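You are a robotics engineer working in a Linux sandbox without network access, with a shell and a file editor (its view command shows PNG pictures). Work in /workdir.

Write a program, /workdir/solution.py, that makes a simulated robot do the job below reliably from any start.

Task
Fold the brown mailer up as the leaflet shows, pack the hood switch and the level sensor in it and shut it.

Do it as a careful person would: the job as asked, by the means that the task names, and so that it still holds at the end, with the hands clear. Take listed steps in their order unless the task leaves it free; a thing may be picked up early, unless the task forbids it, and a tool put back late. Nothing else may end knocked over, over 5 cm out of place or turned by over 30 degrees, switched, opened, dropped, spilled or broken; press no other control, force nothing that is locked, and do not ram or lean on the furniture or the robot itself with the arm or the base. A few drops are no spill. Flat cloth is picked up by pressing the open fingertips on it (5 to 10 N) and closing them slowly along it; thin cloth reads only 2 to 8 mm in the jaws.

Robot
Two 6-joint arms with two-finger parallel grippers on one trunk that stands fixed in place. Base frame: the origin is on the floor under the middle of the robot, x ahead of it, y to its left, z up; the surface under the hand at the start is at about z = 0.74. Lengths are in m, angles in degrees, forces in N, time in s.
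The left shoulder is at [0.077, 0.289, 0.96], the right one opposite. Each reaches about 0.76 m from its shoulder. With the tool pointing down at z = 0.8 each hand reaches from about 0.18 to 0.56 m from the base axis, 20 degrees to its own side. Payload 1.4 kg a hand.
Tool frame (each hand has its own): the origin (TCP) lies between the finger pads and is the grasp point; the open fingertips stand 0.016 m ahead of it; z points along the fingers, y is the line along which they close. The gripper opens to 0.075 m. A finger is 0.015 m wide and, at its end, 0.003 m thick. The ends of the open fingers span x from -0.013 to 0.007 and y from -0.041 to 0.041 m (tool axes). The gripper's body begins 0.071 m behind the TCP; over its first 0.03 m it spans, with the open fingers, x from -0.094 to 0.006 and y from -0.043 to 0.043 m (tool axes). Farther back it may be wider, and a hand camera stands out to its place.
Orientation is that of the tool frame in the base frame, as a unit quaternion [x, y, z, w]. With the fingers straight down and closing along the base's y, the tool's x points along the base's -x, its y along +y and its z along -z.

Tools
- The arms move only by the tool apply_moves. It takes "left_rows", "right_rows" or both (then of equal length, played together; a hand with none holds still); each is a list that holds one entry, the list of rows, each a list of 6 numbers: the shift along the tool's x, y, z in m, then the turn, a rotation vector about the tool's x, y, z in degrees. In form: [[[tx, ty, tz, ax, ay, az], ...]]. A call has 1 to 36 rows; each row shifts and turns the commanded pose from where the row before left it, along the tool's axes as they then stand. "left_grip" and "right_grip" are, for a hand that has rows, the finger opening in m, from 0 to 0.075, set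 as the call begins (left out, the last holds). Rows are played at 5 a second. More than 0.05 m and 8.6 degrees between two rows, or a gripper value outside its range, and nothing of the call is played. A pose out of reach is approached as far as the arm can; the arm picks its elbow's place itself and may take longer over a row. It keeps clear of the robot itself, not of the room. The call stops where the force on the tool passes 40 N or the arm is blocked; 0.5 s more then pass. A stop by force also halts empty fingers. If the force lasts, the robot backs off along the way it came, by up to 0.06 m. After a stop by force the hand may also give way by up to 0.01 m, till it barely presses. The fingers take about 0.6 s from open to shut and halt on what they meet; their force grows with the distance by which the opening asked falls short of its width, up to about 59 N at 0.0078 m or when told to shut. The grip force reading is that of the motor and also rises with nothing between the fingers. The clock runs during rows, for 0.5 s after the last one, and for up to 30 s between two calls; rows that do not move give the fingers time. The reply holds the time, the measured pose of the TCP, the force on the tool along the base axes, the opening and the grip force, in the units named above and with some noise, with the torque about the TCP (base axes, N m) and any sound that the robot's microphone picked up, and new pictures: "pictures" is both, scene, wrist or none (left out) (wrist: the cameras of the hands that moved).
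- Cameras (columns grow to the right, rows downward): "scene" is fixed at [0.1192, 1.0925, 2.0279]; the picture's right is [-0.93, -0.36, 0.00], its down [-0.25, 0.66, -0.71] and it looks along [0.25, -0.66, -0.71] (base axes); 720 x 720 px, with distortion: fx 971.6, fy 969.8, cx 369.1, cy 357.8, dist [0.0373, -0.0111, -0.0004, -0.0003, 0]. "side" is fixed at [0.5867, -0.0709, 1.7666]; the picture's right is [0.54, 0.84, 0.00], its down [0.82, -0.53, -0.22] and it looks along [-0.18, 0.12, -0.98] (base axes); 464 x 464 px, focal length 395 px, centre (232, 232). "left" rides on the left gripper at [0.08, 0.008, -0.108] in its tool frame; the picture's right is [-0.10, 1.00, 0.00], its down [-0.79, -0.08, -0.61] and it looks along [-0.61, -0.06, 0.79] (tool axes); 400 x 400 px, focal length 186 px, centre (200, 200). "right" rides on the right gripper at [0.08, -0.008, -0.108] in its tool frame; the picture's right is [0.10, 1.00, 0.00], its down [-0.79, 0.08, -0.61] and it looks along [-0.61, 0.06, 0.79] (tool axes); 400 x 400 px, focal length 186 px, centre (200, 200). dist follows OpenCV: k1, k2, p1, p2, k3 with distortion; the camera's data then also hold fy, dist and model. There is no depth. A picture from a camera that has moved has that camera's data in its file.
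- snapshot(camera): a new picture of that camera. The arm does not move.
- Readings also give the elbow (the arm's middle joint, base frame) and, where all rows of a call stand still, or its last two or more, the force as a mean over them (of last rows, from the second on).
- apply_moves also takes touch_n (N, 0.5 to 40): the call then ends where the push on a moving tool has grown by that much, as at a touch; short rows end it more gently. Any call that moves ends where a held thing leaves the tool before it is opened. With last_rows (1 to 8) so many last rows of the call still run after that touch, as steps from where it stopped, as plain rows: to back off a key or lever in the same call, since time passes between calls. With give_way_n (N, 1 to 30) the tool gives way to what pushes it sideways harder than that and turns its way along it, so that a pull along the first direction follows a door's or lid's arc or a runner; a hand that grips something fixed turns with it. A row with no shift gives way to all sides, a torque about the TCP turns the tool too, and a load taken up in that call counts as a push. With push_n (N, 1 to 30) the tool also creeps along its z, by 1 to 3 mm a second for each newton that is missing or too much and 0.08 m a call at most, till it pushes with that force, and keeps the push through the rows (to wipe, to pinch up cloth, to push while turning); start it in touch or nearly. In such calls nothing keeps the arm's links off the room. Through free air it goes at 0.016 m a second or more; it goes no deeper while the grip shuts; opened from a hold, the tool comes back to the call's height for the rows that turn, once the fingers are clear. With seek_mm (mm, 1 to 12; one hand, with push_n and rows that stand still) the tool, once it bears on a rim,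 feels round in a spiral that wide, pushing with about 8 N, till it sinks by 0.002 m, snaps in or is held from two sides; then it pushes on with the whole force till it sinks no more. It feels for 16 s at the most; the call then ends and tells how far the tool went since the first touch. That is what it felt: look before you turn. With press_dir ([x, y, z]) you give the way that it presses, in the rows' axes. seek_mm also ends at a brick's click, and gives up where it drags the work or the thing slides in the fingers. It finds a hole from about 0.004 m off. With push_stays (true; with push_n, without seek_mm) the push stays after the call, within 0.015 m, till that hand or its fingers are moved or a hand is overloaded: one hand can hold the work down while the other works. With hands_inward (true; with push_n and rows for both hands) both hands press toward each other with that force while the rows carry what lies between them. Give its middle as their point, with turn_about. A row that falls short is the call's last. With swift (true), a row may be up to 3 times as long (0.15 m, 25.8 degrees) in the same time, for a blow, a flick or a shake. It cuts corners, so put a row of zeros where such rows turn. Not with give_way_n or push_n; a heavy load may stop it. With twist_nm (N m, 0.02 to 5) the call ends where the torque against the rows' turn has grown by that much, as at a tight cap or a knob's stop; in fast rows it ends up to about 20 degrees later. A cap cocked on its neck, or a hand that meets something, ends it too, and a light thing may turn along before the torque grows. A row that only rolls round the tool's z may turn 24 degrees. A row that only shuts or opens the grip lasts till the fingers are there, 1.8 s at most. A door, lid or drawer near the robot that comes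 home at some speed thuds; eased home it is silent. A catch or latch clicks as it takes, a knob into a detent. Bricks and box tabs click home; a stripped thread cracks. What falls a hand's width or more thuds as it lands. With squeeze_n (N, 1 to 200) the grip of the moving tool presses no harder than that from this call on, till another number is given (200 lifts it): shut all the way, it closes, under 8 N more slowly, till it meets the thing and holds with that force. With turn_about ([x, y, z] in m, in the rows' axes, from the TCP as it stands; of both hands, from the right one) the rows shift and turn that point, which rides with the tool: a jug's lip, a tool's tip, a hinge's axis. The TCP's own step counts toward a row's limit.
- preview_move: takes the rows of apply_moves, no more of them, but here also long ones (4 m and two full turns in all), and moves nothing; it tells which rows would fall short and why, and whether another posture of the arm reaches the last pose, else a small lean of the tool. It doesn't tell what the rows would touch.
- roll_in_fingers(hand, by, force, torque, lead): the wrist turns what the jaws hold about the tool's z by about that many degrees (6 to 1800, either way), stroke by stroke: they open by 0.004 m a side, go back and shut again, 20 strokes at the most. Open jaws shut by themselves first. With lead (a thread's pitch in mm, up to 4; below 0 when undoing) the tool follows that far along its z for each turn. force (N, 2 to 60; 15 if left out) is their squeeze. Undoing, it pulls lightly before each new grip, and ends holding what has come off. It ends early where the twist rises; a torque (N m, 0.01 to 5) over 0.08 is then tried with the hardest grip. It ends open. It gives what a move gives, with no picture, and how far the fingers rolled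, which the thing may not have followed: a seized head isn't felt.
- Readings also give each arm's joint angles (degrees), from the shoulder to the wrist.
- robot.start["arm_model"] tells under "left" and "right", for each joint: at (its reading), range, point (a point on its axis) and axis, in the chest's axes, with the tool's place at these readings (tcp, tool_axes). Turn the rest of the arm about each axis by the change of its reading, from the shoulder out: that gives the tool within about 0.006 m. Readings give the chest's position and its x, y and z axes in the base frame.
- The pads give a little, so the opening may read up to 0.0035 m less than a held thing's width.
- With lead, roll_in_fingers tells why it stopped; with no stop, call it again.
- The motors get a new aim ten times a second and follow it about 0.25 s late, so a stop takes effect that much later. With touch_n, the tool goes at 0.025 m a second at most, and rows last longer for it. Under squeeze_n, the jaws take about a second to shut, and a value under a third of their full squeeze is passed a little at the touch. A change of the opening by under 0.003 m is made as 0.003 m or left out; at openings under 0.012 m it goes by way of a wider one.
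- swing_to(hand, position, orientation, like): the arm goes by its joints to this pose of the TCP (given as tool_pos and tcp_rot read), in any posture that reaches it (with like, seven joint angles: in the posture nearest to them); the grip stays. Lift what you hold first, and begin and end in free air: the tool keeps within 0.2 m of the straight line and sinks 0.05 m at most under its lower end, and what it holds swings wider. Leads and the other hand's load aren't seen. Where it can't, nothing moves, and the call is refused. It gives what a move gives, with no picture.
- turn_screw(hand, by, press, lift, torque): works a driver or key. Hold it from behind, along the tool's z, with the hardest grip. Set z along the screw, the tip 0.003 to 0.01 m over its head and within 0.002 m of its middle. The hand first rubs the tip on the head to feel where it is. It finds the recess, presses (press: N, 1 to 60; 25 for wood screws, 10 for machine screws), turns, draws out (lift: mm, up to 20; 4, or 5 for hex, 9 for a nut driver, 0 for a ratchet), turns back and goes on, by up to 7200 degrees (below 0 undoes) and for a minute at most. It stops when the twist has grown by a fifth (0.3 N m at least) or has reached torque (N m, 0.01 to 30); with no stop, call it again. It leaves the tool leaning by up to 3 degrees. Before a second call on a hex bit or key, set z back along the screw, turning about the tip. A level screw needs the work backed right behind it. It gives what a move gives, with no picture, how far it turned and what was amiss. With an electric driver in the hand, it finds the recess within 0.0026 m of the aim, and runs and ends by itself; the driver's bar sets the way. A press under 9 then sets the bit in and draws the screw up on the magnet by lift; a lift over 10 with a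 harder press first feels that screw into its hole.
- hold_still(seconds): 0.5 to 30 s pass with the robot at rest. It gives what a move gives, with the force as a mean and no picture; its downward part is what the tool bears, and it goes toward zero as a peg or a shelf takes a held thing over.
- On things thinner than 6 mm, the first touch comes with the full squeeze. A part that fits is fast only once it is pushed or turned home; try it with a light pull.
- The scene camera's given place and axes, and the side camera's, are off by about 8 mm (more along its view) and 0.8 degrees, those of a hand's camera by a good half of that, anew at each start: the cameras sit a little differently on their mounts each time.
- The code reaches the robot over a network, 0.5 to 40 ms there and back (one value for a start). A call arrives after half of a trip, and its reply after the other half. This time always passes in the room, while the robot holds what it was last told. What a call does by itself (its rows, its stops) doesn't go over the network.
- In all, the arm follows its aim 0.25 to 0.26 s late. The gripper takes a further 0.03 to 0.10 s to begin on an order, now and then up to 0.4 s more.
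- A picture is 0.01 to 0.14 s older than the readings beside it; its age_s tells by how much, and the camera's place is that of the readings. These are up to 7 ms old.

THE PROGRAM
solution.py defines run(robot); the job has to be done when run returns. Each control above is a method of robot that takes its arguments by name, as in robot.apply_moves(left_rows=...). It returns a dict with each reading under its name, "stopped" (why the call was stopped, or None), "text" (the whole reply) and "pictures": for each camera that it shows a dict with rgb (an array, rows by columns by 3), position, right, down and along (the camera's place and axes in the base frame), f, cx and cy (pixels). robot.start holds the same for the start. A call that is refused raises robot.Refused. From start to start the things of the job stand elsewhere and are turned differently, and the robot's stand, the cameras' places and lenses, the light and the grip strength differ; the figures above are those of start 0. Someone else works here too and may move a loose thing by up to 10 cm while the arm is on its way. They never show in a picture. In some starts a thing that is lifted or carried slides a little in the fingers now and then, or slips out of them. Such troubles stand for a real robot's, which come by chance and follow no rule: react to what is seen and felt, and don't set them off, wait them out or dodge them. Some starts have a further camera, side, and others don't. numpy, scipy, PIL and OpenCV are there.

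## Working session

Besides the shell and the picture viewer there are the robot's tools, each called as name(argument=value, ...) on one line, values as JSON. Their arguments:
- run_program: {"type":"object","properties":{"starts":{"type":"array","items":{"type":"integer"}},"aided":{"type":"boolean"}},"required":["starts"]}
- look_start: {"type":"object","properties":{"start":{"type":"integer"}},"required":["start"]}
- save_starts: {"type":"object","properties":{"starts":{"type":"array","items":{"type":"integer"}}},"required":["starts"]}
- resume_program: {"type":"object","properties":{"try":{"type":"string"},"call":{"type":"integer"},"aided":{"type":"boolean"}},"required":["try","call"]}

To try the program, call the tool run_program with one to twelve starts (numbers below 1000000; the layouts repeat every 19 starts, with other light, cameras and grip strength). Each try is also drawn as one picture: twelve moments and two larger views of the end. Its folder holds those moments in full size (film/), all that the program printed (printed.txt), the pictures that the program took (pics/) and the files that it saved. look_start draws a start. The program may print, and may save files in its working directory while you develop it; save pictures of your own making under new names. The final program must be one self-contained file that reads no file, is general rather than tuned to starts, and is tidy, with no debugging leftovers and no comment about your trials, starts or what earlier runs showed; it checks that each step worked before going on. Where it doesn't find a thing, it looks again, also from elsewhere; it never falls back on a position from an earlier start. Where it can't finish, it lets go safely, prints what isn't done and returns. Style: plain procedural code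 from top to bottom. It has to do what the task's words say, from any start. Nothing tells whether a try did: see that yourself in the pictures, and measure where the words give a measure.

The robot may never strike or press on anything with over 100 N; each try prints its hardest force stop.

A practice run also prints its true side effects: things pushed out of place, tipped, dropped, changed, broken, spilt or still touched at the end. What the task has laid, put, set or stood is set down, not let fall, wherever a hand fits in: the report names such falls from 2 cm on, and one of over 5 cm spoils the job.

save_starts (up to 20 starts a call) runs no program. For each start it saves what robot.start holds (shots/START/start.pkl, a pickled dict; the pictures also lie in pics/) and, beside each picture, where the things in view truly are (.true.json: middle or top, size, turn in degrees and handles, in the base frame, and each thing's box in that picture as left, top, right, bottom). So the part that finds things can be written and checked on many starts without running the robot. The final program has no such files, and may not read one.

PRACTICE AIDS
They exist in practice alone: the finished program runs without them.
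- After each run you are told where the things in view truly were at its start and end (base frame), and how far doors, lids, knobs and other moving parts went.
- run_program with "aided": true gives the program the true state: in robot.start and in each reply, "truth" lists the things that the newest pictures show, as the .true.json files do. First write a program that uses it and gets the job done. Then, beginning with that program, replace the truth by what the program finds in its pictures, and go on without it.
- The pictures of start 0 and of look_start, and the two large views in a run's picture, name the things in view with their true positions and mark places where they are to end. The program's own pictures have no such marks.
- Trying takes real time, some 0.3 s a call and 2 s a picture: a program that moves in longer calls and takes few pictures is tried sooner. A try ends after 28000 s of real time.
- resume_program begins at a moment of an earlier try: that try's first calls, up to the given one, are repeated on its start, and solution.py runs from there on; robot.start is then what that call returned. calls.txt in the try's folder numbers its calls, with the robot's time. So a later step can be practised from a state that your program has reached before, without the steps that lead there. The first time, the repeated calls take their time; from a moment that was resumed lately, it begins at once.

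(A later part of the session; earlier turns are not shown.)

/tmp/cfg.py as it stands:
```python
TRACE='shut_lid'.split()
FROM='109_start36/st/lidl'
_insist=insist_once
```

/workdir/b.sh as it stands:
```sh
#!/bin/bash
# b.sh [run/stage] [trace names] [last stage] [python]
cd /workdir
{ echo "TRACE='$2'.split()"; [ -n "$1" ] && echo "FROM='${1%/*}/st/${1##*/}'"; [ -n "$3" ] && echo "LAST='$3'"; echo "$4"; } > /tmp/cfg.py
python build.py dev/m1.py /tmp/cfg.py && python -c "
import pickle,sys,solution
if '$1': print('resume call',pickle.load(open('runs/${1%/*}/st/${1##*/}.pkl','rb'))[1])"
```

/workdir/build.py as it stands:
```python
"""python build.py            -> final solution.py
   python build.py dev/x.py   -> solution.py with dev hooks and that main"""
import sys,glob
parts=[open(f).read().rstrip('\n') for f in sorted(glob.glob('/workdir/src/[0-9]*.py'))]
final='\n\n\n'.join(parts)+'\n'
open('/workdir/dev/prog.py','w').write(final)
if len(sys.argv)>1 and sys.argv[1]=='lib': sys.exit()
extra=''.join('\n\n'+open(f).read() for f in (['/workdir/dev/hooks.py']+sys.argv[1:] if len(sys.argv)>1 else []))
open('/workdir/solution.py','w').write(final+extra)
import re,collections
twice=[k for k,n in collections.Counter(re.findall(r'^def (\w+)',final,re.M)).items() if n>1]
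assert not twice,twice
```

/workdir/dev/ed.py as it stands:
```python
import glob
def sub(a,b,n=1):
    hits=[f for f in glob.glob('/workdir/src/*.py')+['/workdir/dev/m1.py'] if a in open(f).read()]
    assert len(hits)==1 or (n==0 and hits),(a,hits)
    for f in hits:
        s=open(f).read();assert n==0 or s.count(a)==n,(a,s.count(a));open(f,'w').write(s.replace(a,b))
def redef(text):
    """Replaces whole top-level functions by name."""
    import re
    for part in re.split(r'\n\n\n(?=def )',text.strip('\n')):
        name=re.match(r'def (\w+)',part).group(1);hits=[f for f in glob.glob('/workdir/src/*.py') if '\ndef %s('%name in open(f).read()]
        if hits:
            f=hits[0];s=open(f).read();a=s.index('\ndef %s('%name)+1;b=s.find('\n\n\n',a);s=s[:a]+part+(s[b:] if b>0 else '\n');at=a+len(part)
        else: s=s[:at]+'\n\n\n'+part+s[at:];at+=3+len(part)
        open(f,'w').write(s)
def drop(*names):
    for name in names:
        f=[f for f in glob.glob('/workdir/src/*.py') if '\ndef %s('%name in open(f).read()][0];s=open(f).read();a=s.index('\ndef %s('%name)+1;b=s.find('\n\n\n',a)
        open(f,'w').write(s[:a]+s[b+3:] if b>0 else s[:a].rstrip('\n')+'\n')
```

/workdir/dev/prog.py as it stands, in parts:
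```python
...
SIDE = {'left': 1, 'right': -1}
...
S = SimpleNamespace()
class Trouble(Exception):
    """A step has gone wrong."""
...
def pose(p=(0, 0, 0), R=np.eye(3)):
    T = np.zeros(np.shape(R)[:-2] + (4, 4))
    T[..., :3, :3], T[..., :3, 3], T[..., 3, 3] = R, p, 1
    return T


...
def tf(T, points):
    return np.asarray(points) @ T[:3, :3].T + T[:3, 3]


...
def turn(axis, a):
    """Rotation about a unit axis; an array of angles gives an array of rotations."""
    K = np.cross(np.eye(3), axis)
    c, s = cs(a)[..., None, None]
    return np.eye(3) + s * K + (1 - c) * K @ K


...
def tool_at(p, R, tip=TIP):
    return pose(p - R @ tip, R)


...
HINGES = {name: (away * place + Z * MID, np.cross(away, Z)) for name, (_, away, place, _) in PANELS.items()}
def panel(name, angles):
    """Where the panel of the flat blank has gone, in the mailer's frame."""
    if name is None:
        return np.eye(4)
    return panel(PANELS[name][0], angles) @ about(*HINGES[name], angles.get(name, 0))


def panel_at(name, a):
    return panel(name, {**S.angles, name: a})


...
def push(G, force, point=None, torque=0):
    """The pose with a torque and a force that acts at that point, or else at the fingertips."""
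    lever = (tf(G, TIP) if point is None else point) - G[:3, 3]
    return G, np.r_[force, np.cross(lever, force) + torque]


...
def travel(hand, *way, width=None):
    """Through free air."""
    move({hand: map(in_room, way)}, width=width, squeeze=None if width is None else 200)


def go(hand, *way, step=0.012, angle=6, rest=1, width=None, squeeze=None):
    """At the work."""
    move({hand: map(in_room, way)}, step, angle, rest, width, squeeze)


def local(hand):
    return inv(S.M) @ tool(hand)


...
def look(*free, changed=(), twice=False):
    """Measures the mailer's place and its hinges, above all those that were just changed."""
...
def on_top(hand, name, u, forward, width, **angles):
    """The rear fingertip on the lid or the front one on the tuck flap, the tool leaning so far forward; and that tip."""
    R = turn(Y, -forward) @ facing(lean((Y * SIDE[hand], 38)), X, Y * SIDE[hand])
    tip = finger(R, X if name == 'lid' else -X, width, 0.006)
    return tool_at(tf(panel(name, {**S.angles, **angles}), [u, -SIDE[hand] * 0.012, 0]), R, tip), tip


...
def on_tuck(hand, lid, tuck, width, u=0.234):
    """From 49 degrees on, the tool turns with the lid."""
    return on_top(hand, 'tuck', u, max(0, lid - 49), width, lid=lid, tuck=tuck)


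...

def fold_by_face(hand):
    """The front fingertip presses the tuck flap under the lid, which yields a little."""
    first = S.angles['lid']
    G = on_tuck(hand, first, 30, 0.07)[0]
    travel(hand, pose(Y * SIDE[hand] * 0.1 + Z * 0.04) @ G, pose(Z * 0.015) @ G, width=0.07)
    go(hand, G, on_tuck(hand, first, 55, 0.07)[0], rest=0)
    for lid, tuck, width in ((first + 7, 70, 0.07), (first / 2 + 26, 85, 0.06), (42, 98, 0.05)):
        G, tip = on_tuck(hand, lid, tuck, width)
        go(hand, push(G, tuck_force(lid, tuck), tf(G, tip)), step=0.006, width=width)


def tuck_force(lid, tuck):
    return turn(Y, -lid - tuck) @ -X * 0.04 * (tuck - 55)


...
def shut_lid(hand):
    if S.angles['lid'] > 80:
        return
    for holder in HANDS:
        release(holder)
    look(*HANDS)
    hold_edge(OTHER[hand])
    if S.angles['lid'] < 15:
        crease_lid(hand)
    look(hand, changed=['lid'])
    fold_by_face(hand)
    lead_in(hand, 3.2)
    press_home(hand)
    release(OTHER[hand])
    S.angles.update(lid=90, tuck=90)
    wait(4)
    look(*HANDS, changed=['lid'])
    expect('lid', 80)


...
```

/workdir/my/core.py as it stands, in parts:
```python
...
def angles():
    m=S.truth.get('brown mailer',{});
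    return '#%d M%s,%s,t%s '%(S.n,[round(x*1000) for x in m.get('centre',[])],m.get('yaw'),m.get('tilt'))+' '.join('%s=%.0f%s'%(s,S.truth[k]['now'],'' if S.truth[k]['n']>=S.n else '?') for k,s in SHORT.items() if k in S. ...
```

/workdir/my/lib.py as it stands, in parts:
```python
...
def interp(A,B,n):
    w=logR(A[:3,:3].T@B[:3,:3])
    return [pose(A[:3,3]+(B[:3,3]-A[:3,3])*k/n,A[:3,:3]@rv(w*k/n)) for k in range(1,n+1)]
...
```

resume_program(try="109_start36", call=506, aided=true)

```text
start 36: the program ran to its end; ended at 851 s after 77 calls; force stops 0; side effects: none; picture: runs/111_start36/film.png
truly, at the start (base frame, m): brown mailer middle [0.246, 0.059, 0.741], turned -80.0 degrees; hood switch middle [0.269, 0.34, 0.748], turned -92.0 degrees; brown mailer inside top [0.25, 0.059, 0.743], turned -80.0 degrees; level sensor middle [0.395, -0.221, 0.748], turned -101.0 degrees; brown mailer right back ear middle [0.338, -0.033, 0.741], turned to 0.0 degrees (shut 90.0, open 0.0); brown mailer right wall top middle [0.271, -0.086, 0.741], turned to -0.0 degrees (shut 90.0, open 0.0); brown mailer right inner wall middle [0.277, -0.116, 0.741], turned to -0.0 degrees (shut 90.0, open 0.0); brown mailer right outer wall middle [0.266, -0.056, 0.741], turned to -0.0 degrees (shut 90.0, open 0.0); brown mailer right lid wing middle [0.412, -0.011, 0.741], turned to 0.0 degrees (shut 90.0, open 0.0); brown mailer right front ear middle [0.19, -0.059, 0.741], turned to -0.0 degrees (shut 90.0, open 0.0); brown mailer back wall middle [0.322, 0.072, 0.741], turned to -0.0 degrees (shut 90.0, open 0.0); brown mailer left back ear middle [0.302, 0.176, 0.741], turned to 0.0 degrees (shut 90.0, open 0.0); brown mailer left lid wing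 middle [0.379, 0.18, 0.741], turned to 0.0 degrees (shut 90.0, open 0.0); brown mailer lid middle [0.395, 0.085, 0.741], turned to -0.0 degrees (shut 90.0, open 0.0); brown mailer left wall top middle [0.221, 0.203, 0.741], turned to -0.0 degrees (shut 90.0, open 0.0); brown mailer left inner wall middle [0.216, 0.233, 0.741], turned to -0.0 degrees (shut 90.0, open 0.0)
truly, at the end (base frame, m): brown mailer middle [0.391, -0.038, 0.741], turned -77.0 degrees; hood switch middle [0.375, -0.008, 0.751], turned -167.0 degrees; brown mailer inside top [0.395, -0.037, 0.743], turned -77.0 degrees; level sensor middle [0.385, -0.07, 0.751], turned -17.0 degrees; brown mailer right wall top middle [0.41, -0.121, 0.796], turned to 94.1 degrees (shut 90.0, open 0.0); brown mailer left wall top middle [0.372, 0.045, 0.797], turned to 87.6 degrees (shut 90.0, open 0.0); brown mailer right outer wall middle [0.41, -0.124, 0.769], turned to 89.5 degrees (shut 90.0, open 0.0); brown mailer left outer wall middle [0.371, 0.048, 0.769], turned to 89.5 degrees (shut 90.0, open 0.0); brown mailer right lid wing middle [0.409, -0.113, 0.774], turned to 91.0 degrees (shut 90.0, open 0.0); brown mailer right inner wall middle [0.409, -0.117, 0.769], turned to 85.2 degrees (shut 90.0, open 0.0); brown mailer left lid wing middle [0.375, 0.037, 0.774], turned to 90.1 degrees (shut 90.0, open 0.0); brown mailer left inner wall middle [0.373, 0.041, 0.77], turned to 91.7 degrees (shut 90.0, open 0.0); brown mailer lid middle [0.391, -0.038, 0.794], turned to 91.5 degrees (shut 90.0, open 0.0); brown mailer front wall middle [0.343, -0.049, 0.769], turned to 89.2 degrees (shut 90.0, open 0.0); brown mailer tuck flap middle [0.346, -0.048, 0.768], turned to 88.0 degrees (shut 90.0, open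 0.0); brown mailer back wall middle [0.438, -0.027, 0.769], turned to 91.2 degrees (shut 90.0, open 0.0)
truly, parts that move: brown mailer right back ear turns from 90 (shut) to 0 (open) degrees: 0 at the start, 0 to 91 on the way, 89.9 at the end; brown mailer right wall top turns from 90 (shut) to 0 (open) degrees: -0 at the start, -0 to 94.2 on the way, 94.1 at the end; brown mailer right inner wall turns from 90 (shut) to 0 (open) degrees: -0 at the start, -0 to 89.1 on the way, 85.2 at the end; brown mailer right outer wall turns from 90 (shut) to 0 (open) degrees: -0 at the start, -0 to 90.5 on the way, 89.5 at the end; brown mailer right lid wing turns from 90 (shut) to 0 (open) degrees: 0 at the start, 0 to 91 on the way, 91 at the end; brown mailer right front ear turns from 90 (shut) to 0 (open) degrees: -0 at the start, -0 to 90.1 on the way, 90.1 at the end; brown mailer back wall turns from 90 (shut) to 0 (open) degrees: -0 at the start, -0 to 91.4 on the way, 91.2 at the end; brown mailer left back ear turns from 90 (shut) to 0 (open) degrees: 0 at the start, 0 to 0 on the way, 0 at the end
The mailer is folded, packed and shut.
```

```bash
cd /workdir; cut -c1-200 runs/111_start36/log.txt
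```

```text
-- lidl 506
  #508 r [-27 -90 40] L47 w8.8/29 F -2 -1 -2  lt=88 li=92 rw=91
  #510 r [-27 -98 40] [-27 -72 39] L47 w26.0/0 F 0 -2 1 
  #512 r [-37 -219 96] [-37 -193 95] L47 w26.0/0 F 1 1 -6 
  #514 l [-58 164 160] [16 177 157] L35 w74.8/0 F 7 -2 2 
#516 787s  0.79 [391 -43 13] e[-2 0 -0.1]
  #518 r [-14 -109 75] L40 w8.4/0 F 0 0 3 
  #520 r [-8 -91 53] L40 w8.4/0 F 0 -1 4 
  #522 r [-8 -92 49] L40 w9.2/4 F 5 -3 14  rt=94 ri=85
  #524 l [-19 -24 187] [56 -25 187] L38 w74.8/0 F -6 9 -2 
  #526 l [-15 -16 126] [59 -16 125] L37 w74.8/0 F -1 2 2 
  #528 l [-38 -15 125] [37 -13 126] L37 w75.2/0 F 10 -8 0  lid=9
  #530 l [-54 -15 122] [21 -14 121] L37 w75.2/0 F 10 -6 2  lid=22
  #532 l [-66 -15 114] [9 -14 114] L37 w75.2/0 F 8 -7 2  lid=34
  #534 l [-79 -15 104] [-4 -14 103] L37 w75.2/0 F 8 -5 1  lid=48
  #536 l [-59 -19 184] [16 -19 185] L38 w74.8/0 F -1 0 -5  lid=22
  #538 l [-61 161 159] [13 174 155] L34 w74.8/0 F 6 -5 1 
#540 807s lid 0.81 [391 -39 13] e[0 -0 0.1]
  #542 l [-24 -16 175] [46 -17 175] L37 w70.0/0 F -7 8 -2 
  #544 l [-26 -14 153] [44 -14 152] L37 w70.0/0 F 7 -6 2 
  #546 l [-38 -16 132] [32 -16 131] L38 w70.0/0 F 5 -5 1  lid=31 tuck=70
  #548 l [-43 -17 115] [17 -17 115] L38 w60.0/1 F 6 -7 1  lid=38 tuck=80
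  #550 l [-38 -16 102] [12 -16 102] L38 w50.4/1 F 0 0 6  lid=43 tuck=94
  #552 l [-32 -17 96] [13 -16 97] L38 w44.4/1 F 0 0 7  tuck=110
  #554 l [-36 -19 91] [8 -19 91] L39 w44.0/3 F 0 2 8  lid=49
  #556 l [-43 -18 77] [1 -19 80] L39 w44.4/3 F 2 -3 6  lid=64 tuck=105
  #558 l [-43 -18 74] [1 -18 79] L39 w44.4/4 F 4 -7 3  lid=66
  #560 l [-44 -17 67] [0 -18 75] L39 w44.4/4 F 4 -7 1  lid=70 tuck=103
  #563 l [-45 -17 58] [-3 -18 71] L41 w44.0/2 F 3 -8 1  lid=76 tuck=101
  #565 l [-51 -8 66] [-3 -7 71] L37 w48.0/1 F -3 3 0 
  #567 l [-63 -5 62] [-3 -4 61] L36 w60.4/1 F -3 4 3  lid=87 tuck=93
  #569 l [-63 -6 65] [-4 -4 56] L37 w60.0/0 F -6 8 7  lid=92 tuck=88
  #571 l [-65 -6 63] [-6 -4 54] L37 w60.0/0 F -4 8 16 
  #574 l [-64 -13 128] [-4 -13 120] L39 w60.0/0 F 0 -1 -5 
  #576 r [-8 -90 51] L40 w8.4/2 F 0 -1 -1 
  #578 r [-2 -133 94] L39 w8.4/0 F 0 1 -4 
  #581 l [-58 168 161] [16 181 159] L35 w75.2/0 F 5 -5 0 
#583 851s lid 0.78 [391 -38 13] e[-0 -0 0.0] lid=92/87
The mailer is folded, packed and shut.
```

```bash
cd /workdir && PYTHONPATH=dev python - <<'E'
from ed import *
sub('def fold_by_face(','def fold_under(')
redef('''def on_tuck(hand, lid, tuck, width, radius=0.036):
    """Past the flap's edge the finger reaches straight down. From 49 degrees on, the tool turns with the lid."""
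    G, tip = on_top(hand, 'tuck', 0.198 + min(radius, 0.05), max(0, lid - 49), width, lid=lid, tuck=tuck)
    return pose(-Z * max(0, radius - 0.05)) @ G, tip


def fold_under(hand, slack):
    """The front finger folds the tuck flap in: by its face or, as a slack lid would yield to that, by its edge."""
    lid, tuck = S.angles['lid'], S.angles['tuck']
    if slack:
        G = pose(-X * 0.016) @ on_tuck(hand, lid, tuck, 0.075, 0.059)[0]
        stations = ((lid, tuck, 0.075, 0.059), (lid - 2, 76, 0.075, 0.059), (46, 88, 0.075, 0.059),
                    (44, 100, 0.075, 0.058), (44, 104, 0.062, 0.05), (44, 104, 0.052, 0.042))
    else:
        G = on_tuck(hand, lid, 30, 0.07)[0]
        stations = ((lid, 55, 0.07), (lid + 7, 70, 0.07), (lid / 2 + 26, 85, 0.06), (42, 98, 0.05))
    travel(hand, pose(Y * SIDE[hand] * 0.1 + Z * 0.06) @ G, pose(Z * 0.04) @ G, width=stations[0][2])
    go(hand, G, rest=0)
    for station in stations:
        G, tip = on_tuck(hand, *station)
        go(hand, push(G, tuck_force(*station[:2]), tf(G, tip)), step=0.006, width=station[2])


def lead_in(hand, force):
    """The jaws hold the lid and the tuck flap as a wedge, and turn that till the flap is behind the front wall."""
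    offset = np.zeros(3)
    for lid in (45, 49, 52, 55, 59, 63, 66, 66, 66):
        tuck = min(111, 62 + lid)
        G, tip = on_tuck(hand, lid, tuck, 0.044)
        front = push(G, tuck_force(lid, tuck), tf(G, tip))[1]
        rear = push(G, panel_at('lid', lid)[:3, 2] * force * min(1, (lid - 45) / 6), tf(G, tip * [1, -1, 1]))[1]
        go(hand, (pose(offset) @ G, front + rear), step=0.005, rest=2, width=0.044)
        reached = tf(local(hand), tip)
        if reached[2] < 0.063:
            return
        offset += 0.6 * (tf(G, tip) - reached) * (X + Z)
    raise Trouble('a flap has caught on a wall')
''')
sub("    fold_by_face(hand)\n    lead_in(hand, 3.2)\n","    slack = S.angles['lid'] > 36\n    fold_under(hand, slack)\n    lead_in(hand, 0.5 if slack else 1.6)\n")
sub("    look(hand, changed=['lid'])\n    slack","    look(hand, changed=['lid'])\n    slack")
E
./b.sh 109_start36/lidl "lead_in fold_under press_home" "" "_insist=insist_once"
```

```text
resume call 506
```

resume_program(try="109_start36", call=506, aided=true)

```text
start 36: the program ran to its end; ended at 855 s after 62 calls; force stops 0; side effects: none; picture: runs/112_start36/film.png
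truly, at the start (base frame, m): brown mailer middle [0.246, 0.059, 0.741], turned -80.0 degrees; hood switch middle [0.269, 0.34, 0.748], turned -92.0 degrees; brown mailer inside top [0.25, 0.059, 0.743], turned -80.0 degrees; level sensor middle [0.395, -0.221, 0.748], turned -101.0 degrees; brown mailer right back ear middle [0.338, -0.033, 0.741], turned to 0.0 degrees (shut 90.0, open 0.0); brown mailer right wall top middle [0.271, -0.086, 0.741], turned to -0.0 degrees (shut 90.0, open 0.0); brown mailer right inner wall middle [0.277, -0.116, 0.741], turned to -0.0 degrees (shut 90.0, open 0.0); brown mailer right outer wall middle [0.266, -0.056, 0.741], turned to -0.0 degrees (shut 90.0, open 0.0); brown mailer right lid wing middle [0.412, -0.011, 0.741], turned to 0.0 degrees (shut 90.0, open 0.0); brown mailer right front ear middle [0.19, -0.059, 0.741], turned to -0.0 degrees (shut 90.0, open 0.0); brown mailer back wall middle [0.322, 0.072, 0.741], turned to -0.0 degrees (shut 90.0, open 0.0); brown mailer left back ear middle [0.302, 0.176, 0.741], turned to 0.0 degrees (shut 90.0, open 0.0); brown mailer left lid wing middle [0.379, 0.18, 0.741], turned to 0.0 degrees (shut 90.0, open 0.0); brown mailer lid middle [0.395, 0.085, 0.741], turned to -0.0 degrees (shut 90.0, open 0.0); brown mailer left wall top middle [0.221, 0.203, 0.741], turned to -0.0 degrees (shut 90.0, open 0.0); brown mailer left inner wall middle [0.216, 0.233, 0.741], turned to -0.0 degrees (shut 90.0, open 0.0)
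truly, at the end (base frame, m): brown mailer middle [0.39, -0.038, 0.741], turned -77.0 degrees; hood switch middle [0.375, -0.008, 0.751], turned -167.0 degrees; brown mailer inside top [0.394, -0.037, 0.743], turned -77.0 degrees; level sensor middle [0.385, -0.071, 0.751], turned -17.0 degrees; brown mailer right wall top middle [0.409, -0.121, 0.796], turned to 94.1 degrees (shut 90.0, open 0.0); brown mailer left wall top middle [0.372, 0.045, 0.797], turned to 87.6 degrees (shut 90.0, open 0.0); brown mailer right outer wall middle [0.41, -0.125, 0.769], turned to 89.5 degrees (shut 90.0, open 0.0); brown mailer right lid wing middle [0.408, -0.113, 0.774], turned to 91.0 degrees (shut 90.0, open 0.0); brown mailer right inner wall middle [0.408, -0.118, 0.769], turned to 85.2 degrees (shut 90.0, open 0.0); brown mailer left outer wall middle [0.371, 0.048, 0.769], turned to 89.5 degrees (shut 90.0, open 0.0); brown mailer left lid wing middle [0.375, 0.037, 0.774], turned to 90.1 degrees (shut 90.0, open 0.0); brown mailer left inner wall middle [0.372, 0.041, 0.77], turned to 91.7 degrees (shut 90.0, open 0.0); brown mailer right back ear middle [0.435, -0.115, 0.767], turned to 89.7 degrees (shut 90.0, open 0.0); brown mailer lid middle [0.391, -0.038, 0.794], turned to 91.5 degrees (shut 90.0, open 0.0); brown mailer front wall middle [0.342, -0.049, 0.769], turned to 89.2 degrees (shut 90.0, open 0.0); brown mailer tuck flap middle [0.345, -0.048, 0.768], turned to 88.0 degrees (shut 90.0, open 0.0)
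truly, parts that move: brown mailer right back ear turns from 90 (shut) to 0 (open) degrees: 0 at the start, 0 to 90.5 on the way, 89.7 at the end; brown mailer right wall top turns from 90 (shut) to 0 (open) degrees: -0 at the start, -0 to 94.2 on the way, 94.1 at the end; brown mailer right inner wall turns from 90 (shut) to 0 (open) degrees: -0 at the start, -0 to 89.1 on the way, 85.2 at the end; brown mailer right outer wall turns from 90 (shut) to 0 (open) degrees: -0 at the start, -0 to 90.5 on the way, 89.5 at the end; brown mailer right lid wing turns from 90 (shut) to 0 (open) degrees: 0 at the start, 0 to 91 on the way, 91 at the end; brown mailer right front ear turns from 90 (shut) to 0 (open) degrees: -0 at the start, -0 to 89.5 on the way, 89.4 at the end; brown mailer back wall turns from 90 (shut) to 0 (open) degrees: -0 at the start, -0 to 91.4 on the way, 91.2 at the end; brown mailer left back ear turns from 90 (shut) to 0 (open) degrees: 0 at the start, 0 to 0 on the way, 0 at the end
The mailer is folded, packed and shut.
```

```bash
cd /workdir && cut -c1-200 runs/112_start36/log.txt; ./b.sh 109_start36/lidl "lead_in fold_under press_home" "" "_insist=insist_once
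def crease_lid(hand):
    G = on_lid(hand, S.angles['lid'] - 10)[0]
    travel(hand, pose(Y * SIDE[hand] * 0.1 + Z * 0.08) @ G, pose(Z * 0.06) @ G, width=0.075)
    go(hand, G, step=0.015)
    stroke(hand, 'lid', lambda a: on_lid(hand, a), 90, 2.2)
    G = on_lid(hand, 58)[0]
    go(hand, G, pose(Z * 0.08) @ G, step=0.02, rest=0)
    S.angles['lid'] = 50
"
```

```text
-- lidl 506
#512 787s  0.78 [391 -43 13] e[-2 -0 0.1] rw=91/88
#525 807s lid 0.81 [390 -38 12] e[-0 -0 0.3] lid=23/24 rt=94/91 ri=85/89
  #527 l [-25 -17 200] [45 -18 200] L37 w70.0/0 F -6 8 -2 
  #529 l [-21 -12 160] [49 -11 159] L37 w70.0/0 F 0 -1 4 
  #531 l [-27 -16 150] [43 -16 149] L37 w70.0/0 F 8 -8 1  lid=25
  #533 l [-38 -16 132] [32 -17 132] L38 w70.0/0 F 7 -7 1  lid=32 tuck=67
  #535 l [-42 -17 115] [18 -17 115] L38 w60.0/1 F 5 -6 0  lid=39 tuck=79
  #537 l [-41 -17 102] [10 -17 101] L38 w50.4/1 F 0 -1 6  lid=46 tuck=88
  #539 l [-36 -17 96] [9 -17 96] L38 w45.2/1 F -2 0 7  lid=48 tuck=101
  #541 l [-31 -17 88] [14 -17 89] L39 w44.4/2 F -1 0 8  tuck=118
  #543 l [-33 -18 83] [11 -18 87] L39 w44.4/2 F 5 -7 2  lid=52
  #545 l [-35 -19 79] [9 -18 85] L40 w44.4/3 F 5 -6 2  lid=55
  #547 l [-37 -19 71] [7 -18 81] L41 w44.8/3 F 4 -5 2  lid=60
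  #549 l [-38 -20 65] [5 -18 78] L42 w44.8/4 F 2 0 7  lid=64
  #551 l [-38 -19 59] [4 -18 75] L43 w44.8/3 F 0 0 7  lid=68
  #553 l [-46 -13 68] [1 -13 74] L38 w47.6/1 F -4 6 4  lid=70 tuck=104
  #555 l [-61 -11 65] [-1 -11 65] L37 w60.0/1 F -4 5 4  lid=82 tuck=97
  #557 l [-61 -11 64] [-2 -10 56] L38 w59.6/0 F -5 7 8  lid=92 tuck=88
  #559 l [-64 -9 64] [-5 -9 55] L38 w59.6/0 F 4 -3 10 
  #562 l [-68 -15 126] [-10 -15 117] L38 w59.6/0 F -1 0 -5 
#568 855s lid 0.84 [390 -38 13] e[-1 -0 0.1] lid=92/86
The mailer is folded, packed and shut.
resume call 506
```

resume_program(try="109_start36", call=506, aided=true)

```text
start 36: the program ran to its end; ended at 867 s after 71 calls; force stops 0; side effects: none; picture: runs/113_start36/film.png
truly, at the start (base frame, m): brown mailer middle [0.246, 0.059, 0.741], turned -80.0 degrees; hood switch middle [0.269, 0.34, 0.748], turned -92.0 degrees; brown mailer inside top [0.25, 0.059, 0.743], turned -80.0 degrees; level sensor middle [0.395, -0.221, 0.748], turned -101.0 degrees; brown mailer right back ear middle [0.338, -0.033, 0.741], turned to 0.0 degrees (shut 90.0, open 0.0); brown mailer right wall top middle [0.271, -0.086, 0.741], turned to -0.0 degrees (shut 90.0, open 0.0); brown mailer right inner wall middle [0.277, -0.116, 0.741], turned to -0.0 degrees (shut 90.0, open 0.0); brown mailer right outer wall middle [0.266, -0.056, 0.741], turned to -0.0 degrees (shut 90.0, open 0.0); brown mailer right lid wing middle [0.412, -0.011, 0.741], turned to 0.0 degrees (shut 90.0, open 0.0); brown mailer right front ear middle [0.19, -0.059, 0.741], turned to -0.0 degrees (shut 90.0, open 0.0); brown mailer back wall middle [0.322, 0.072, 0.741], turned to -0.0 degrees (shut 90.0, open 0.0); brown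 mailer left back ear middle [0.302, 0.176, 0.741], turned to 0.0 degrees (shut 90.0, open 0.0); brown mailer left lid wing middle [0.379, 0.18, 0.741], turned to 0.0 degrees (shut 90.0, open 0.0); brown mailer lid middle [0.395, 0.085, 0.741], turned to -0.0 degrees (shut 90.0, open 0.0); brown mailer left wall top middle [0.221, 0.203, 0.741], turned to -0.0 degrees (shut 90.0, open 0.0); brown mailer left inner wall middle [0.216, 0.233, 0.741], turned to -0.0 degrees (shut 90.0, open 0.0)
truly, at the end (base frame, m): brown mailer middle [0.377, -0.036, 0.741], turned -69.0 degrees; hood switch middle [0.356, -0.008, 0.751], turned -158.0 degrees; brown mailer inside top [0.381, -0.035, 0.743], turned -69.0 degrees; level sensor middle [0.376, -0.068, 0.751], turned -8.0 degrees; brown mailer left wall top middle [0.346, 0.043, 0.797], turned to 87.6 degrees (shut 90.0, open 0.0); brown mailer right wall top middle [0.408, -0.115, 0.796], turned to 94.2 degrees (shut 90.0, open 0.0); brown mailer left lid wing middle [0.348, 0.035, 0.779], turned to 90.0 degrees (shut 90.0, open 0.0); brown mailer left outer wall middle [0.345, 0.046, 0.769], turned to 89.5 degrees (shut 90.0, open 0.0); brown mailer left inner wall middle [0.347, 0.04, 0.77], turned to 91.7 degrees (shut 90.0, open 0.0); brown mailer right lid wing middle [0.404, -0.108, 0.779], turned to 91.0 degrees (shut 90.0, open 0.0); brown mailer right outer wall middle [0.409, -0.118, 0.769], turned to 89.5 degrees (shut 90.0, open 0.0); brown mailer lid middle [0.377, -0.036, 0.799], turned to 86.3 degrees (shut 90.0, open 0.0); brown mailer tuck flap middle [0.334, -0.053, 0.777], turned to 93.1 degrees (shut 90.0, open 0.0); brown mailer back wall middle [0.422, -0.018, 0.769], turned to 91.1 degrees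 (shut 90.0, open 0.0); brown mailer front wall middle [0.331, -0.054, 0.769], turned to 89.2 degrees (shut 90.0, open 0.0); mailer leaflet middle [0.658, 0.161, 0.873], turned -81.0 degrees
truly, parts that move: brown mailer right back ear turns from 90 (shut) to 0 (open) degrees: 0 at the start, 0 to 91.1 on the way, 89.5 at the end; brown mailer right wall top turns from 90 (shut) to 0 (open) degrees: -0 at the start, -0 to 94.9 on the way, 94.2 at the end; brown mailer right inner wall turns from 90 (shut) to 0 (open) degrees: -0 at the start, -0 to 89.1 on the way, 85 at the end; brown mailer right outer wall turns from 90 (shut) to 0 (open) degrees: -0 at the start, -0 to 90.5 on the way, 89.5 at the end; brown mailer right lid wing turns from 90 (shut) to 0 (open) degrees: 0 at the start, 0 to 91 on the way, 91 at the end; brown mailer right front ear turns from 90 (shut) to 0 (open) degrees: -0 at the start, -0 to 90.1 on the way, 90.1 at the end; brown mailer back wall turns from 90 (shut) to 0 (open) degrees: -0 at the start, -0 to 91.4 on the way, 91.1 at the end; brown mailer left back ear turns from 90 (shut) to 0 (open) degrees: 0 at the start, 0 to 0 on the way, 0 at the end
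The mailer is folded, packed and shut.
```

```bash
cd /workdir; cut -c1-200 runs/113_start36/log.txt
```

```text
-- lidl 506
#512 787s  0.82 [391 -43 13] e[-2 -1 0.0] rw=91/88
#528 810s lid 0.87 [388 -37 14] e[-0 0 -0.2] lid=45/45 tuck=46/47 rt=94/91 ri=85/89
  #530 l [-91 -14 151] [-16 -15 151] L37 w74.8/0 F -3 7 -2 
  #532 l [-84 -13 112] [-10 -12 111] L37 w74.8/0 F 1 0 4  lid=47
  #534 l [-70 -14 113] [4 -15 113] L37 w74.8/0 F -6 7 0  lid=45
  #536 l [-65 -13 100] [10 -14 99] L38 w75.2/1 F -2 3 9  B=89 tuck=52
  #538 l [-50 -18 91] [25 -18 94] L39 w75.2/0 F -2 2 10  B=87 lid=40 tuck=77
  #540 l [-41 -21 82] [34 -22 84] L39 w75.2/0 F -7 7 3  lid=38 tuck=94
  #542 l [-28 -21 84] [35 -21 88] L40 w62.8/4 F 8 -8 -4  B=90 lid=28 tuck=109
  #544 l [-16 -21 86] [36 -21 90] L39 w52.4/5 F 8 -8 -6  lid=20 tuck=120
  #547 l [-3 -19 88] [40 -21 92] L39 w43.2/6 F 8 -10 -5  lid=15 tuck=131
  #549 l [-6 -17 87] [37 -22 92] L39 w43.2/6 F 10 -10 -3  lid=17 tuck=133
  #551 l [-12 -17 83] [30 -22 89] L40 w43.2/4 F 8 -9 -3  lid=29 tuck=137
  #553 l [-44 -13 82] [-2 -19 88] L39 w42.4/2 F 4 -8 -1  lid=59 tuck=100
  #555 l [-44 -17 79] [-3 -24 87] L41 w42.8/3 F -1 3 11 
  #557 l [-43 -22 76] [-2 -29 86] L42 w43.2/6 F -3 6 16 
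  #559 l [-35 -28 58] [5 -34 71] L45 w42.8/3 F -4 -1 7  lid=75 tuck=120
  #561 l [-47 -9 68] [0 -16 73] L38 w48.0/0 F 0 -1 -4  lid=73 tuck=103
  #563 l [-59 -4 64] [0 -13 63] L37 w60.0/0 F -4 6 3  lid=83 tuck=96
  #565 l [-59 -5 66] [0 -13 56] L38 w60.0/0 F -4 7 7  lid=92 tuck=88
  #567 l [-58 -3 64] [0 -11 54] L38 w59.6/0 F -4 5 15 
  #570 l [-54 -10 129] [5 -18 121] L39 w60.0/0 F -1 0 -5  lid=90 tuck=90
#577 867s lid 0.87 [377 -36 21] e[0 0 -0.1] lid=86/85 tuck=93/89 ri=85/89
The mailer is folded, packed and shut.
```

```bash
cd /workdir && PYTHONPATH=dev python - <<'E'
from ed import *
redef('''def on_tuck(hand, lid, tuck, width):
    """From 49 degrees on, the tool turns with the lid."""
    return on_top(hand, 'tuck', 0.234, max(0, lid - 49), width, lid=lid, tuck=tuck)


def fold_under(hand, last):
    """The front fingertip presses the tuck flap in while it aims to bring the lid to that angle."""
    first = S.angles['lid']
    G = on_tuck(hand, first, 30, 0.07)[0]
    travel(hand, pose(Y * SIDE[hand] * 0.1 + Z * 0.04) @ G, pose(Z * 0.02) @ G, width=0.07)
    go(hand, G, on_tuck(hand, first, 55, 0.07)[0], rest=0)
    for lid, tuck, width in zip(np.linspace(first, last, 4)[1:], (70, 86, 100), (0.07, 0.06, 0.05)):
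        G, tip = on_tuck(hand, lid, tuck, width)
        go(hand, push(G, tuck_force(lid, tuck), tf(G, tip)), step=0.006, width=width)


def lead_in(hand, first, force):
    """The jaws hold the lid and the tuck flap as a wedge, and turn that till the flap is behind the front wall."""
    offset = np.zeros(3)
    for lid in np.minimum(np.arange(first, 80, 3.5), 66):
        G, tip = on_tuck(hand, lid, 108, 0.044)
        front = push(G, tuck_force(lid, 108), tf(G, tip))[1]
        rear = push(G, panel_at('lid', lid)[:3, 2] * np.interp(lid, [45, 51], [0, force]), tf(G, tip * [1, -1, 1]))[1]
        go(hand, (pose(offset) @ G, front + rear), step=0.005, rest=2, width=0.044)
        reached = tf(local(hand), tip)
        if reached[2] < 0.064:
            return
        offset += 0.55 * (tf(G, tip) - reached) * (X + Z)
    raise Trouble('a flap has caught on a wall')
''')
sub("""    slack = S.angles['lid'] > 36
    fold_under(hand, slack)
    lead_in(hand, 0.5 if slack else 1.6)
""","""    # A lid that has been down before is slack, and runs ahead of the fingers.
    angle, force = (34, 0.5) if S.angles['lid'] > 33 else (42, 1.6)
    fold_under(hand, angle)
    lead_in(hand, angle + 2, force)
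""")
E
./b.sh 109_start36/lidl "lead_in fold_under press_home" "" "_insist=insist_once
def crease_lid(hand):
    G = on_lid(hand, S.angles['lid'] - 10)[0]
    travel(hand, pose(Y * SIDE[hand] * 0.1 + Z * 0.08) @ G, pose(Z * 0.06) @ G, width=0.075)
    go(hand, G, step=0.015)
    stroke(hand, 'lid', lambda a: on_lid(hand, a), 94, 2.2)
    wait(4)
    G = on_lid(hand, 58)[0]
    go(hand, G, pose(Z * 0.08) @ G, step=0.02, rest=0)
    S.angles['lid'] = 50
"
```

```text
resume call 506
```

resume_program(try="109_start36", call=506, aided=true)

```text
start 36: the program ran to its end; ended at 862 s after 71 calls; force stops 0; side effects: none; picture: runs/114_start36/film.png
truly, at the start (base frame, m): brown mailer middle [0.246, 0.059, 0.741], turned -80.0 degrees; hood switch middle [0.269, 0.34, 0.748], turned -92.0 degrees; brown mailer inside top [0.25, 0.059, 0.743], turned -80.0 degrees; level sensor middle [0.395, -0.221, 0.748], turned -101.0 degrees; brown mailer right back ear middle [0.338, -0.033, 0.741], turned to 0.0 degrees (shut 90.0, open 0.0); brown mailer right wall top middle [0.271, -0.086, 0.741], turned to -0.0 degrees (shut 90.0, open 0.0); brown mailer right inner wall middle [0.277, -0.116, 0.741], turned to -0.0 degrees (shut 90.0, open 0.0); brown mailer right outer wall middle [0.266, -0.056, 0.741], turned to -0.0 degrees (shut 90.0, open 0.0); brown mailer right lid wing middle [0.412, -0.011, 0.741], turned to 0.0 degrees (shut 90.0, open 0.0); brown mailer right front ear middle [0.19, -0.059, 0.741], turned to -0.0 degrees (shut 90.0, open 0.0); brown mailer back wall middle [0.322, 0.072, 0.741], turned to -0.0 degrees (shut 90.0, open 0.0); brown mailer left back ear middle [0.302, 0.176, 0.741], turned to 0.0 degrees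 (shut 90.0, open 0.0); brown mailer left lid wing middle [0.379, 0.18, 0.741], turned to 0.0 degrees (shut 90.0, open 0.0); brown mailer lid middle [0.395, 0.085, 0.741], turned to -0.0 degrees (shut 90.0, open 0.0); brown mailer left wall top middle [0.221, 0.203, 0.741], turned to -0.0 degrees (shut 90.0, open 0.0); brown mailer left inner wall middle [0.216, 0.233, 0.741], turned to -0.0 degrees (shut 90.0, open 0.0)
truly, at the end (base frame, m): brown mailer middle [0.392, -0.038, 0.741], turned -77.0 degrees; hood switch middle [0.376, -0.007, 0.751], turned -167.0 degrees; brown mailer inside top [0.395, -0.037, 0.743], turned -77.0 degrees; level sensor middle [0.386, -0.07, 0.751], turned -17.0 degrees; brown mailer right lid wing middle [0.406, -0.113, 0.809], turned to 91.0 degrees (shut 90.0, open 0.0); brown mailer right wall top middle [0.41, -0.121, 0.796], turned to 94.0 degrees (shut 90.0, open 0.0); brown mailer left lid wing middle [0.373, 0.037, 0.809], turned to 90.0 degrees (shut 90.0, open 0.0); brown mailer left wall top middle [0.373, 0.046, 0.797], turned to 87.6 degrees (shut 90.0, open 0.0); brown mailer right outer wall middle [0.411, -0.124, 0.769], turned to 89.5 degrees (shut 90.0, open 0.0); brown mailer right inner wall middle [0.409, -0.117, 0.769], turned to 85.2 degrees (shut 90.0, open 0.0); brown mailer left outer wall middle [0.372, 0.049, 0.769], turned to 89.5 degrees (shut 90.0, open 0.0); brown mailer left inner wall middle [0.374, 0.042, 0.77], turned to 91.7 degrees (shut 90.0, open 0.0); brown mailer right back ear middle [0.437, -0.115, 0.767], turned to 89.6 degrees (shut 90.0, open 0.0); brown mailer tuck flap middle [0.341, -0.049, 0.849], turned to 45.4 degrees (shut 90.0, open 0.0); brown mailer lid middle [0.401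, -0.036, 0.825], turned to 52.9 degrees (shut 90.0, open 0.0); brown mailer front wall middle [0.344, -0.048, 0.769], turned to 90.8 degrees (shut 90.0, open 0.0)
truly, parts that move: brown mailer right back ear turns from 90 (shut) to 0 (open) degrees: 0 at the start, 0 to 90.8 on the way, 89.6 at the end; brown mailer right wall top turns from 90 (shut) to 0 (open) degrees: -0 at the start, -0 to 94.2 on the way, 94 at the end; brown mailer right inner wall turns from 90 (shut) to 0 (open) degrees: -0 at the start, -0 to 89.1 on the way, 85.2 at the end; brown mailer right outer wall turns from 90 (shut) to 0 (open) degrees: -0 at the start, -0 to 90.5 on the way, 89.5 at the end; brown mailer right lid wing turns from 90 (shut) to 0 (open) degrees: 0 at the start, 0 to 91 on the way, 91 at the end; brown mailer right front ear turns from 90 (shut) to 0 (open) degrees: -0 at the start, -0 to 90.1 on the way, 90.1 at the end; brown mailer back wall turns from 90 (shut) to 0 (open) degrees: -0 at the start, -0 to 91.4 on the way, 90.8 at the end; brown mailer left back ear turns from 90 (shut) to 0 (open) degrees: 0 at the start, 0 to 0 on the way, 0 at the end
FAIL the hinge "lid" stands at only 52 degrees
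```

```bash
cd /workdir; cut -c1-200 runs/114_start36/log.txt
```

```text
-- lidl 506
#512 787s  0.79 [391 -43 13] e[-2 -0 0.0] rw=91/88
#530 816s lid 0.88 [391 -38 13] e[-0 -0 -0.3] lid=51/51 tuck=44/44 rt=94/91 ri=85/89
  #532 l [-66 -16 137] [4 -17 140] L37 w70.0/0 F -5 8 -2 
  #534 l [-64 -11 104] [6 -11 106] L37 w70.0/0 F 0 -1 4  lid=53 tuck=54
  #536 l [-56 -11 105] [14 -12 104] L37 w70.0/0 F -7 8 -1  tuck=57
  #538 l [-49 -11 105] [11 -12 103] L37 w60.0/0 F -8 7 1  tuck=60
  #540 l [-32 -12 108] [18 -12 108] L37 w50.0/0 F -4 1 -3  lid=58 tuck=58
  #542 l [-33 -14 102] [12 -14 102] L38 w44.4/1 F -1 -1 5  lid=63 tuck=57
  #544 l [-33 -14 100] [12 -14 100] L38 w44.4/1 F 4 -6 1 
  #546 l [-36 -17 98] [9 -17 98] L38 w44.4/1 F 5 -6 1  lid=66
  #548 l [-39 -15 87] [5 -15 87] L37 w44.4/1 F 1 0 6  lid=72
  #550 l [-41 -14 82] [4 -14 83] L37 w44.4/1 F 5 -7 0  lid=76
  #552 l [-42 -14 79] [3 -14 83] L38 w44.4/1 F 4 -7 -1  lid=78
  #554 l [-43 -14 74] [1 -14 80] L38 w44.4/1 F 4 -7 -1  lid=81
  #556 l [-44 -15 67] [0 -15 77] L39 w44.4/1 F 3 -8 -2  lid=84
  #558 l [-44 -18 66] [-1 -18 78] L41 w44.4/1 F 3 -8 -1  tuck=55
  #560 l [-44 -22 65] [-2 -23 78] L42 w44.4/1 F -1 1 6  tuck=52
  #562 l [-60 -9 58] [-12 -9 63] L37 w48.4/1 F -3 5 2 
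  #564 l [-70 -9 64] [-9 -9 62] L36 w60.4/1 F -4 7 4  tuck=50
  #566 l [-69 -10 71] [-9 -9 61] L38 w60.0/0 F -7 8 10  tuck=44
  #568 l [-69 -8 68] [-10 -8 58] L38 w60.0/0 F -1 3 22  lid=86 tuck=36
  #571 l [-64 -12 123] [-4 -12 115] L38 w60.4/0 F 0 0 -4  lid=53 tuck=45
#577 862s lid 0.74 [391 -38 13] e[-1 -0 -0.1] tuck=45/90
FAIL the hinge "lid" stands at only 52 degrees
```

```bash
cd /workdir && PYTHONPATH=dev python - <<'E'
from ed import *
sub('def crease_lid(','''def open_lid(hand):
    """The back of the shut fingers scoops up the tuck flap's edge and bends the lid back past upright."""
    hinge, R = tf(panel('back', S.angles), HINGES['lid'][0]), on_top(hand, 'lid', 0, 30, 0)[0][:3, :3]
    way = [tool_at(hinge + turn(Y, -a) @ Z * radius, R) for a, radius in (
        (65, 0.19), (82, 0.15), (80, 0.12), (65, 0.115), (50, 0.115), (35, 0.115), (20, 0.115), (0, 0.115), (-22, 0.115))]
    travel(hand, pose(Y * SIDE[hand] * 0.14) @ way[0], *way[:2], width=0)
    go(hand, *way[2:])
    go(hand, way[-3], pose(Z * 0.05) @ way[-3], step=0.02, rest=0)
    S.angles.update(lid=10, tuck=35)


def crease_lid(''')
E
./b.sh 109_start36/lidl "open_lid" "" "_insist=insist_once
def crease_lid(hand):
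    G = on_lid(hand, S.angles['lid'] - 10)[0]
    travel(hand, pose(Y * SIDE[hand] * 0.1 + Z * 0.08) @ G, pose(Z * 0.06) @ G, width=0.075)
    go(hand, G, step=0.015)
    stroke(hand, 'lid', lambda a: on_lid(hand, a), 94, 2.2)
    wait(4)
    G = on_lid(hand, 58)[0]
    go(hand, G, pose(Z * 0.08) @ G, step=0.02, rest=0)
    S.angles['lid'] = 50
    look(hand,changed=['lid','tuck'])
    g0=go
    globals()['go']=lambda h,*w,**k:[g0(h,x,**k) for x in w]
    open_lid(hand)
    look(hand,changed=['lid','tuck']);raise Enough
"
```

```text
resume call 506
```

resume_program(try="109_start36", call=506, aided=true)

```text
start 36: the program ran to its end; ended at 835 s after 47 calls; force stops 0; side effects: returns box right roll is still touched; picture: runs/115_start36/film.png
truly, at the start (base frame, m): brown mailer middle [0.246, 0.059, 0.741], turned -80.0 degrees; hood switch middle [0.269, 0.34, 0.748], turned -92.0 degrees; brown mailer inside top [0.25, 0.059, 0.743], turned -80.0 degrees; level sensor middle [0.395, -0.221, 0.748], turned -101.0 degrees; brown mailer right back ear middle [0.338, -0.033, 0.741], turned to 0.0 degrees (shut 90.0, open 0.0); brown mailer right wall top middle [0.271, -0.086, 0.741], turned to -0.0 degrees (shut 90.0, open 0.0); brown mailer right inner wall middle [0.277, -0.116, 0.741], turned to -0.0 degrees (shut 90.0, open 0.0); brown mailer right outer wall middle [0.266, -0.056, 0.741], turned to -0.0 degrees (shut 90.0, open 0.0); brown mailer right lid wing middle [0.412, -0.011, 0.741], turned to 0.0 degrees (shut 90.0, open 0.0); brown mailer right front ear middle [0.19, -0.059, 0.741], turned to -0.0 degrees (shut 90.0, open 0.0); brown mailer back wall middle [0.322, 0.072, 0.741], turned to -0.0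 degrees (shut 90.0, open 0.0); brown mailer left back ear middle [0.302, 0.176, 0.741], turned to 0.0 degrees (shut 90.0, open 0.0); brown mailer left lid wing middle [0.379, 0.18, 0.741], turned to 0.0 degrees (shut 90.0, open 0.0); brown mailer lid middle [0.395, 0.085, 0.741], turned to -0.0 degrees (shut 90.0, open 0.0); brown mailer left wall top middle [0.221, 0.203, 0.741], turned to -0.0 degrees (shut 90.0, open 0.0); brown mailer left inner wall middle [0.216, 0.233, 0.741], turned to -0.0 degrees (shut 90.0, open 0.0)
truly, at the end (base frame, m): brown mailer middle [0.392, -0.036, 0.741], turned -77.0 degrees; hood switch middle [0.376, -0.005, 0.751], turned -166.0 degrees; brown mailer inside top [0.396, -0.035, 0.743], turned -77.0 degrees; level sensor middle [0.387, -0.068, 0.751], turned -17.0 degrees; brown mailer right wall top middle [0.412, -0.118, 0.796], turned to 94.1 degrees (shut 90.0, open 0.0); brown mailer right outer wall middle [0.412, -0.122, 0.769], turned to 90.5 degrees (shut 90.0, open 0.0); brown mailer right inner wall middle [0.411, -0.115, 0.769], turned to 85.1 degrees (shut 90.0, open 0.0); brown mailer right lid wing middle [0.443, -0.102, 0.846], turned to 91.0 degrees (shut 90.0, open 0.0); brown mailer front wall middle [0.345, -0.047, 0.769], turned to 90.1 degrees (shut 90.0, open 0.0); brown mailer back wall middle [0.44, -0.024, 0.769], turned to 89.3 degrees (shut 90.0, open 0.0); brown mailer lid middle [0.445, -0.023, 0.844], turned to -5.0 degrees (shut 90.0, open 0.0); brown mailer left lid wing middle [0.408, 0.047, 0.846], turned to 90.0 degrees (shut 90.0, open 0.0); brown mailer tuck flap middle [0.435, -0.026, 0.91], turned to 43.5 degrees (shut 90.0, open 0.0); brown mailer left wall top middle [0.373, 0.047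, 0.797], turned to 87.6 degrees (shut 90.0, open 0.0); brown mailer left outer wall middle [0.372, 0.05, 0.769], turned to 89.5 degrees (shut 90.0, open 0.0); brown mailer left inner wall middle [0.373, 0.043, 0.77], turned to 91.7 degrees (shut 90.0, open 0.0)
truly, parts that move: brown mailer right back ear turns from 90 (shut) to 0 (open) degrees: 0 at the start, 0 to 90.9 on the way, 90.9 at the end; brown mailer right wall top turns from 90 (shut) to 0 (open) degrees: -0 at the start, -0 to 94.1 on the way, 94.1 at the end; brown mailer right inner wall turns from 90 (shut) to 0 (open) degrees: -0 at the start, -0 to 89.1 on the way, 85.1 at the end; brown mailer right outer wall turns from 90 (shut) to 0 (open) degrees: -0 at the start, -0 to 90.5 on the way, 90.5 at the end; brown mailer right lid wing turns from 90 (shut) to 0 (open) degrees: 0 at the start, 0 to 91 on the way, 91 at the end; brown mailer right front ear turns from 90 (shut) to 0 (open) degrees: -0 at the start, -0 to 90.1 on the way, 90.1 at the end; brown mailer back wall turns from 90 (shut) to 0 (open) degrees: -0 at the start, -0 to 91.4 on the way, 89.3 at the end; brown mailer left back ear turns from 90 (shut) to 0 (open) degrees: 0 at the start, 0 to 0 on the way, 0 at the end
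#553 835s lid,tuck 0.87 [392 -36 13] e[0 1 -0.1] ri=85/89
```

```bash
cd /workdir; cut -c1-200 runs/115_start36/log.txt
```

```text
-- lidl 506
#512 787s  0.78 [391 -43 13] e[-2 -0 0.1] rw=91/88
#530 816s lid,tuck 0.88 [392 -36 13] e[-0 0 -0.0] lid=51/51 tuck=44/43 rt=94/91 ri=85/89
  #532 l [-101 15 67] L44 w0.0/42 F -2 0 3 
  #534 l [-70 2 75] L46 w0.0/42 F -3 8 4 
  #536 l [-58 1 102] L46 w0.0/42 F -1 0 -6  lid=41
  #538 l [-43 1 125] L46 w0.0/41 F -2 0 -6  lid=32
  #540 l [-21 2 144] L46 w0.0/42 F -2 -1 -6  B=89 lid=20 tuck=46
  #542 l [6 2 161] L46 w0.0/42 F -6 8 -1  lid=8 tuck=41
  #544 l [44 1 166] L46 w0.0/42 F -8 8 -2  lid=-9
  #546 l [88 -1 157] L46 w0.0/42 F -8 8 -2  lid=-27
  #548 l [4 -2 161] L46 w0.0/41 F 6 -8 0  lid=-5 tuck=44
  #550 l [13 -2 219] L47 w0.0/41 F 0 -1 -5 
#553 835s lid,tuck 0.87 [392 -36 13] e[0 1 -0.1] ri=85/89
```

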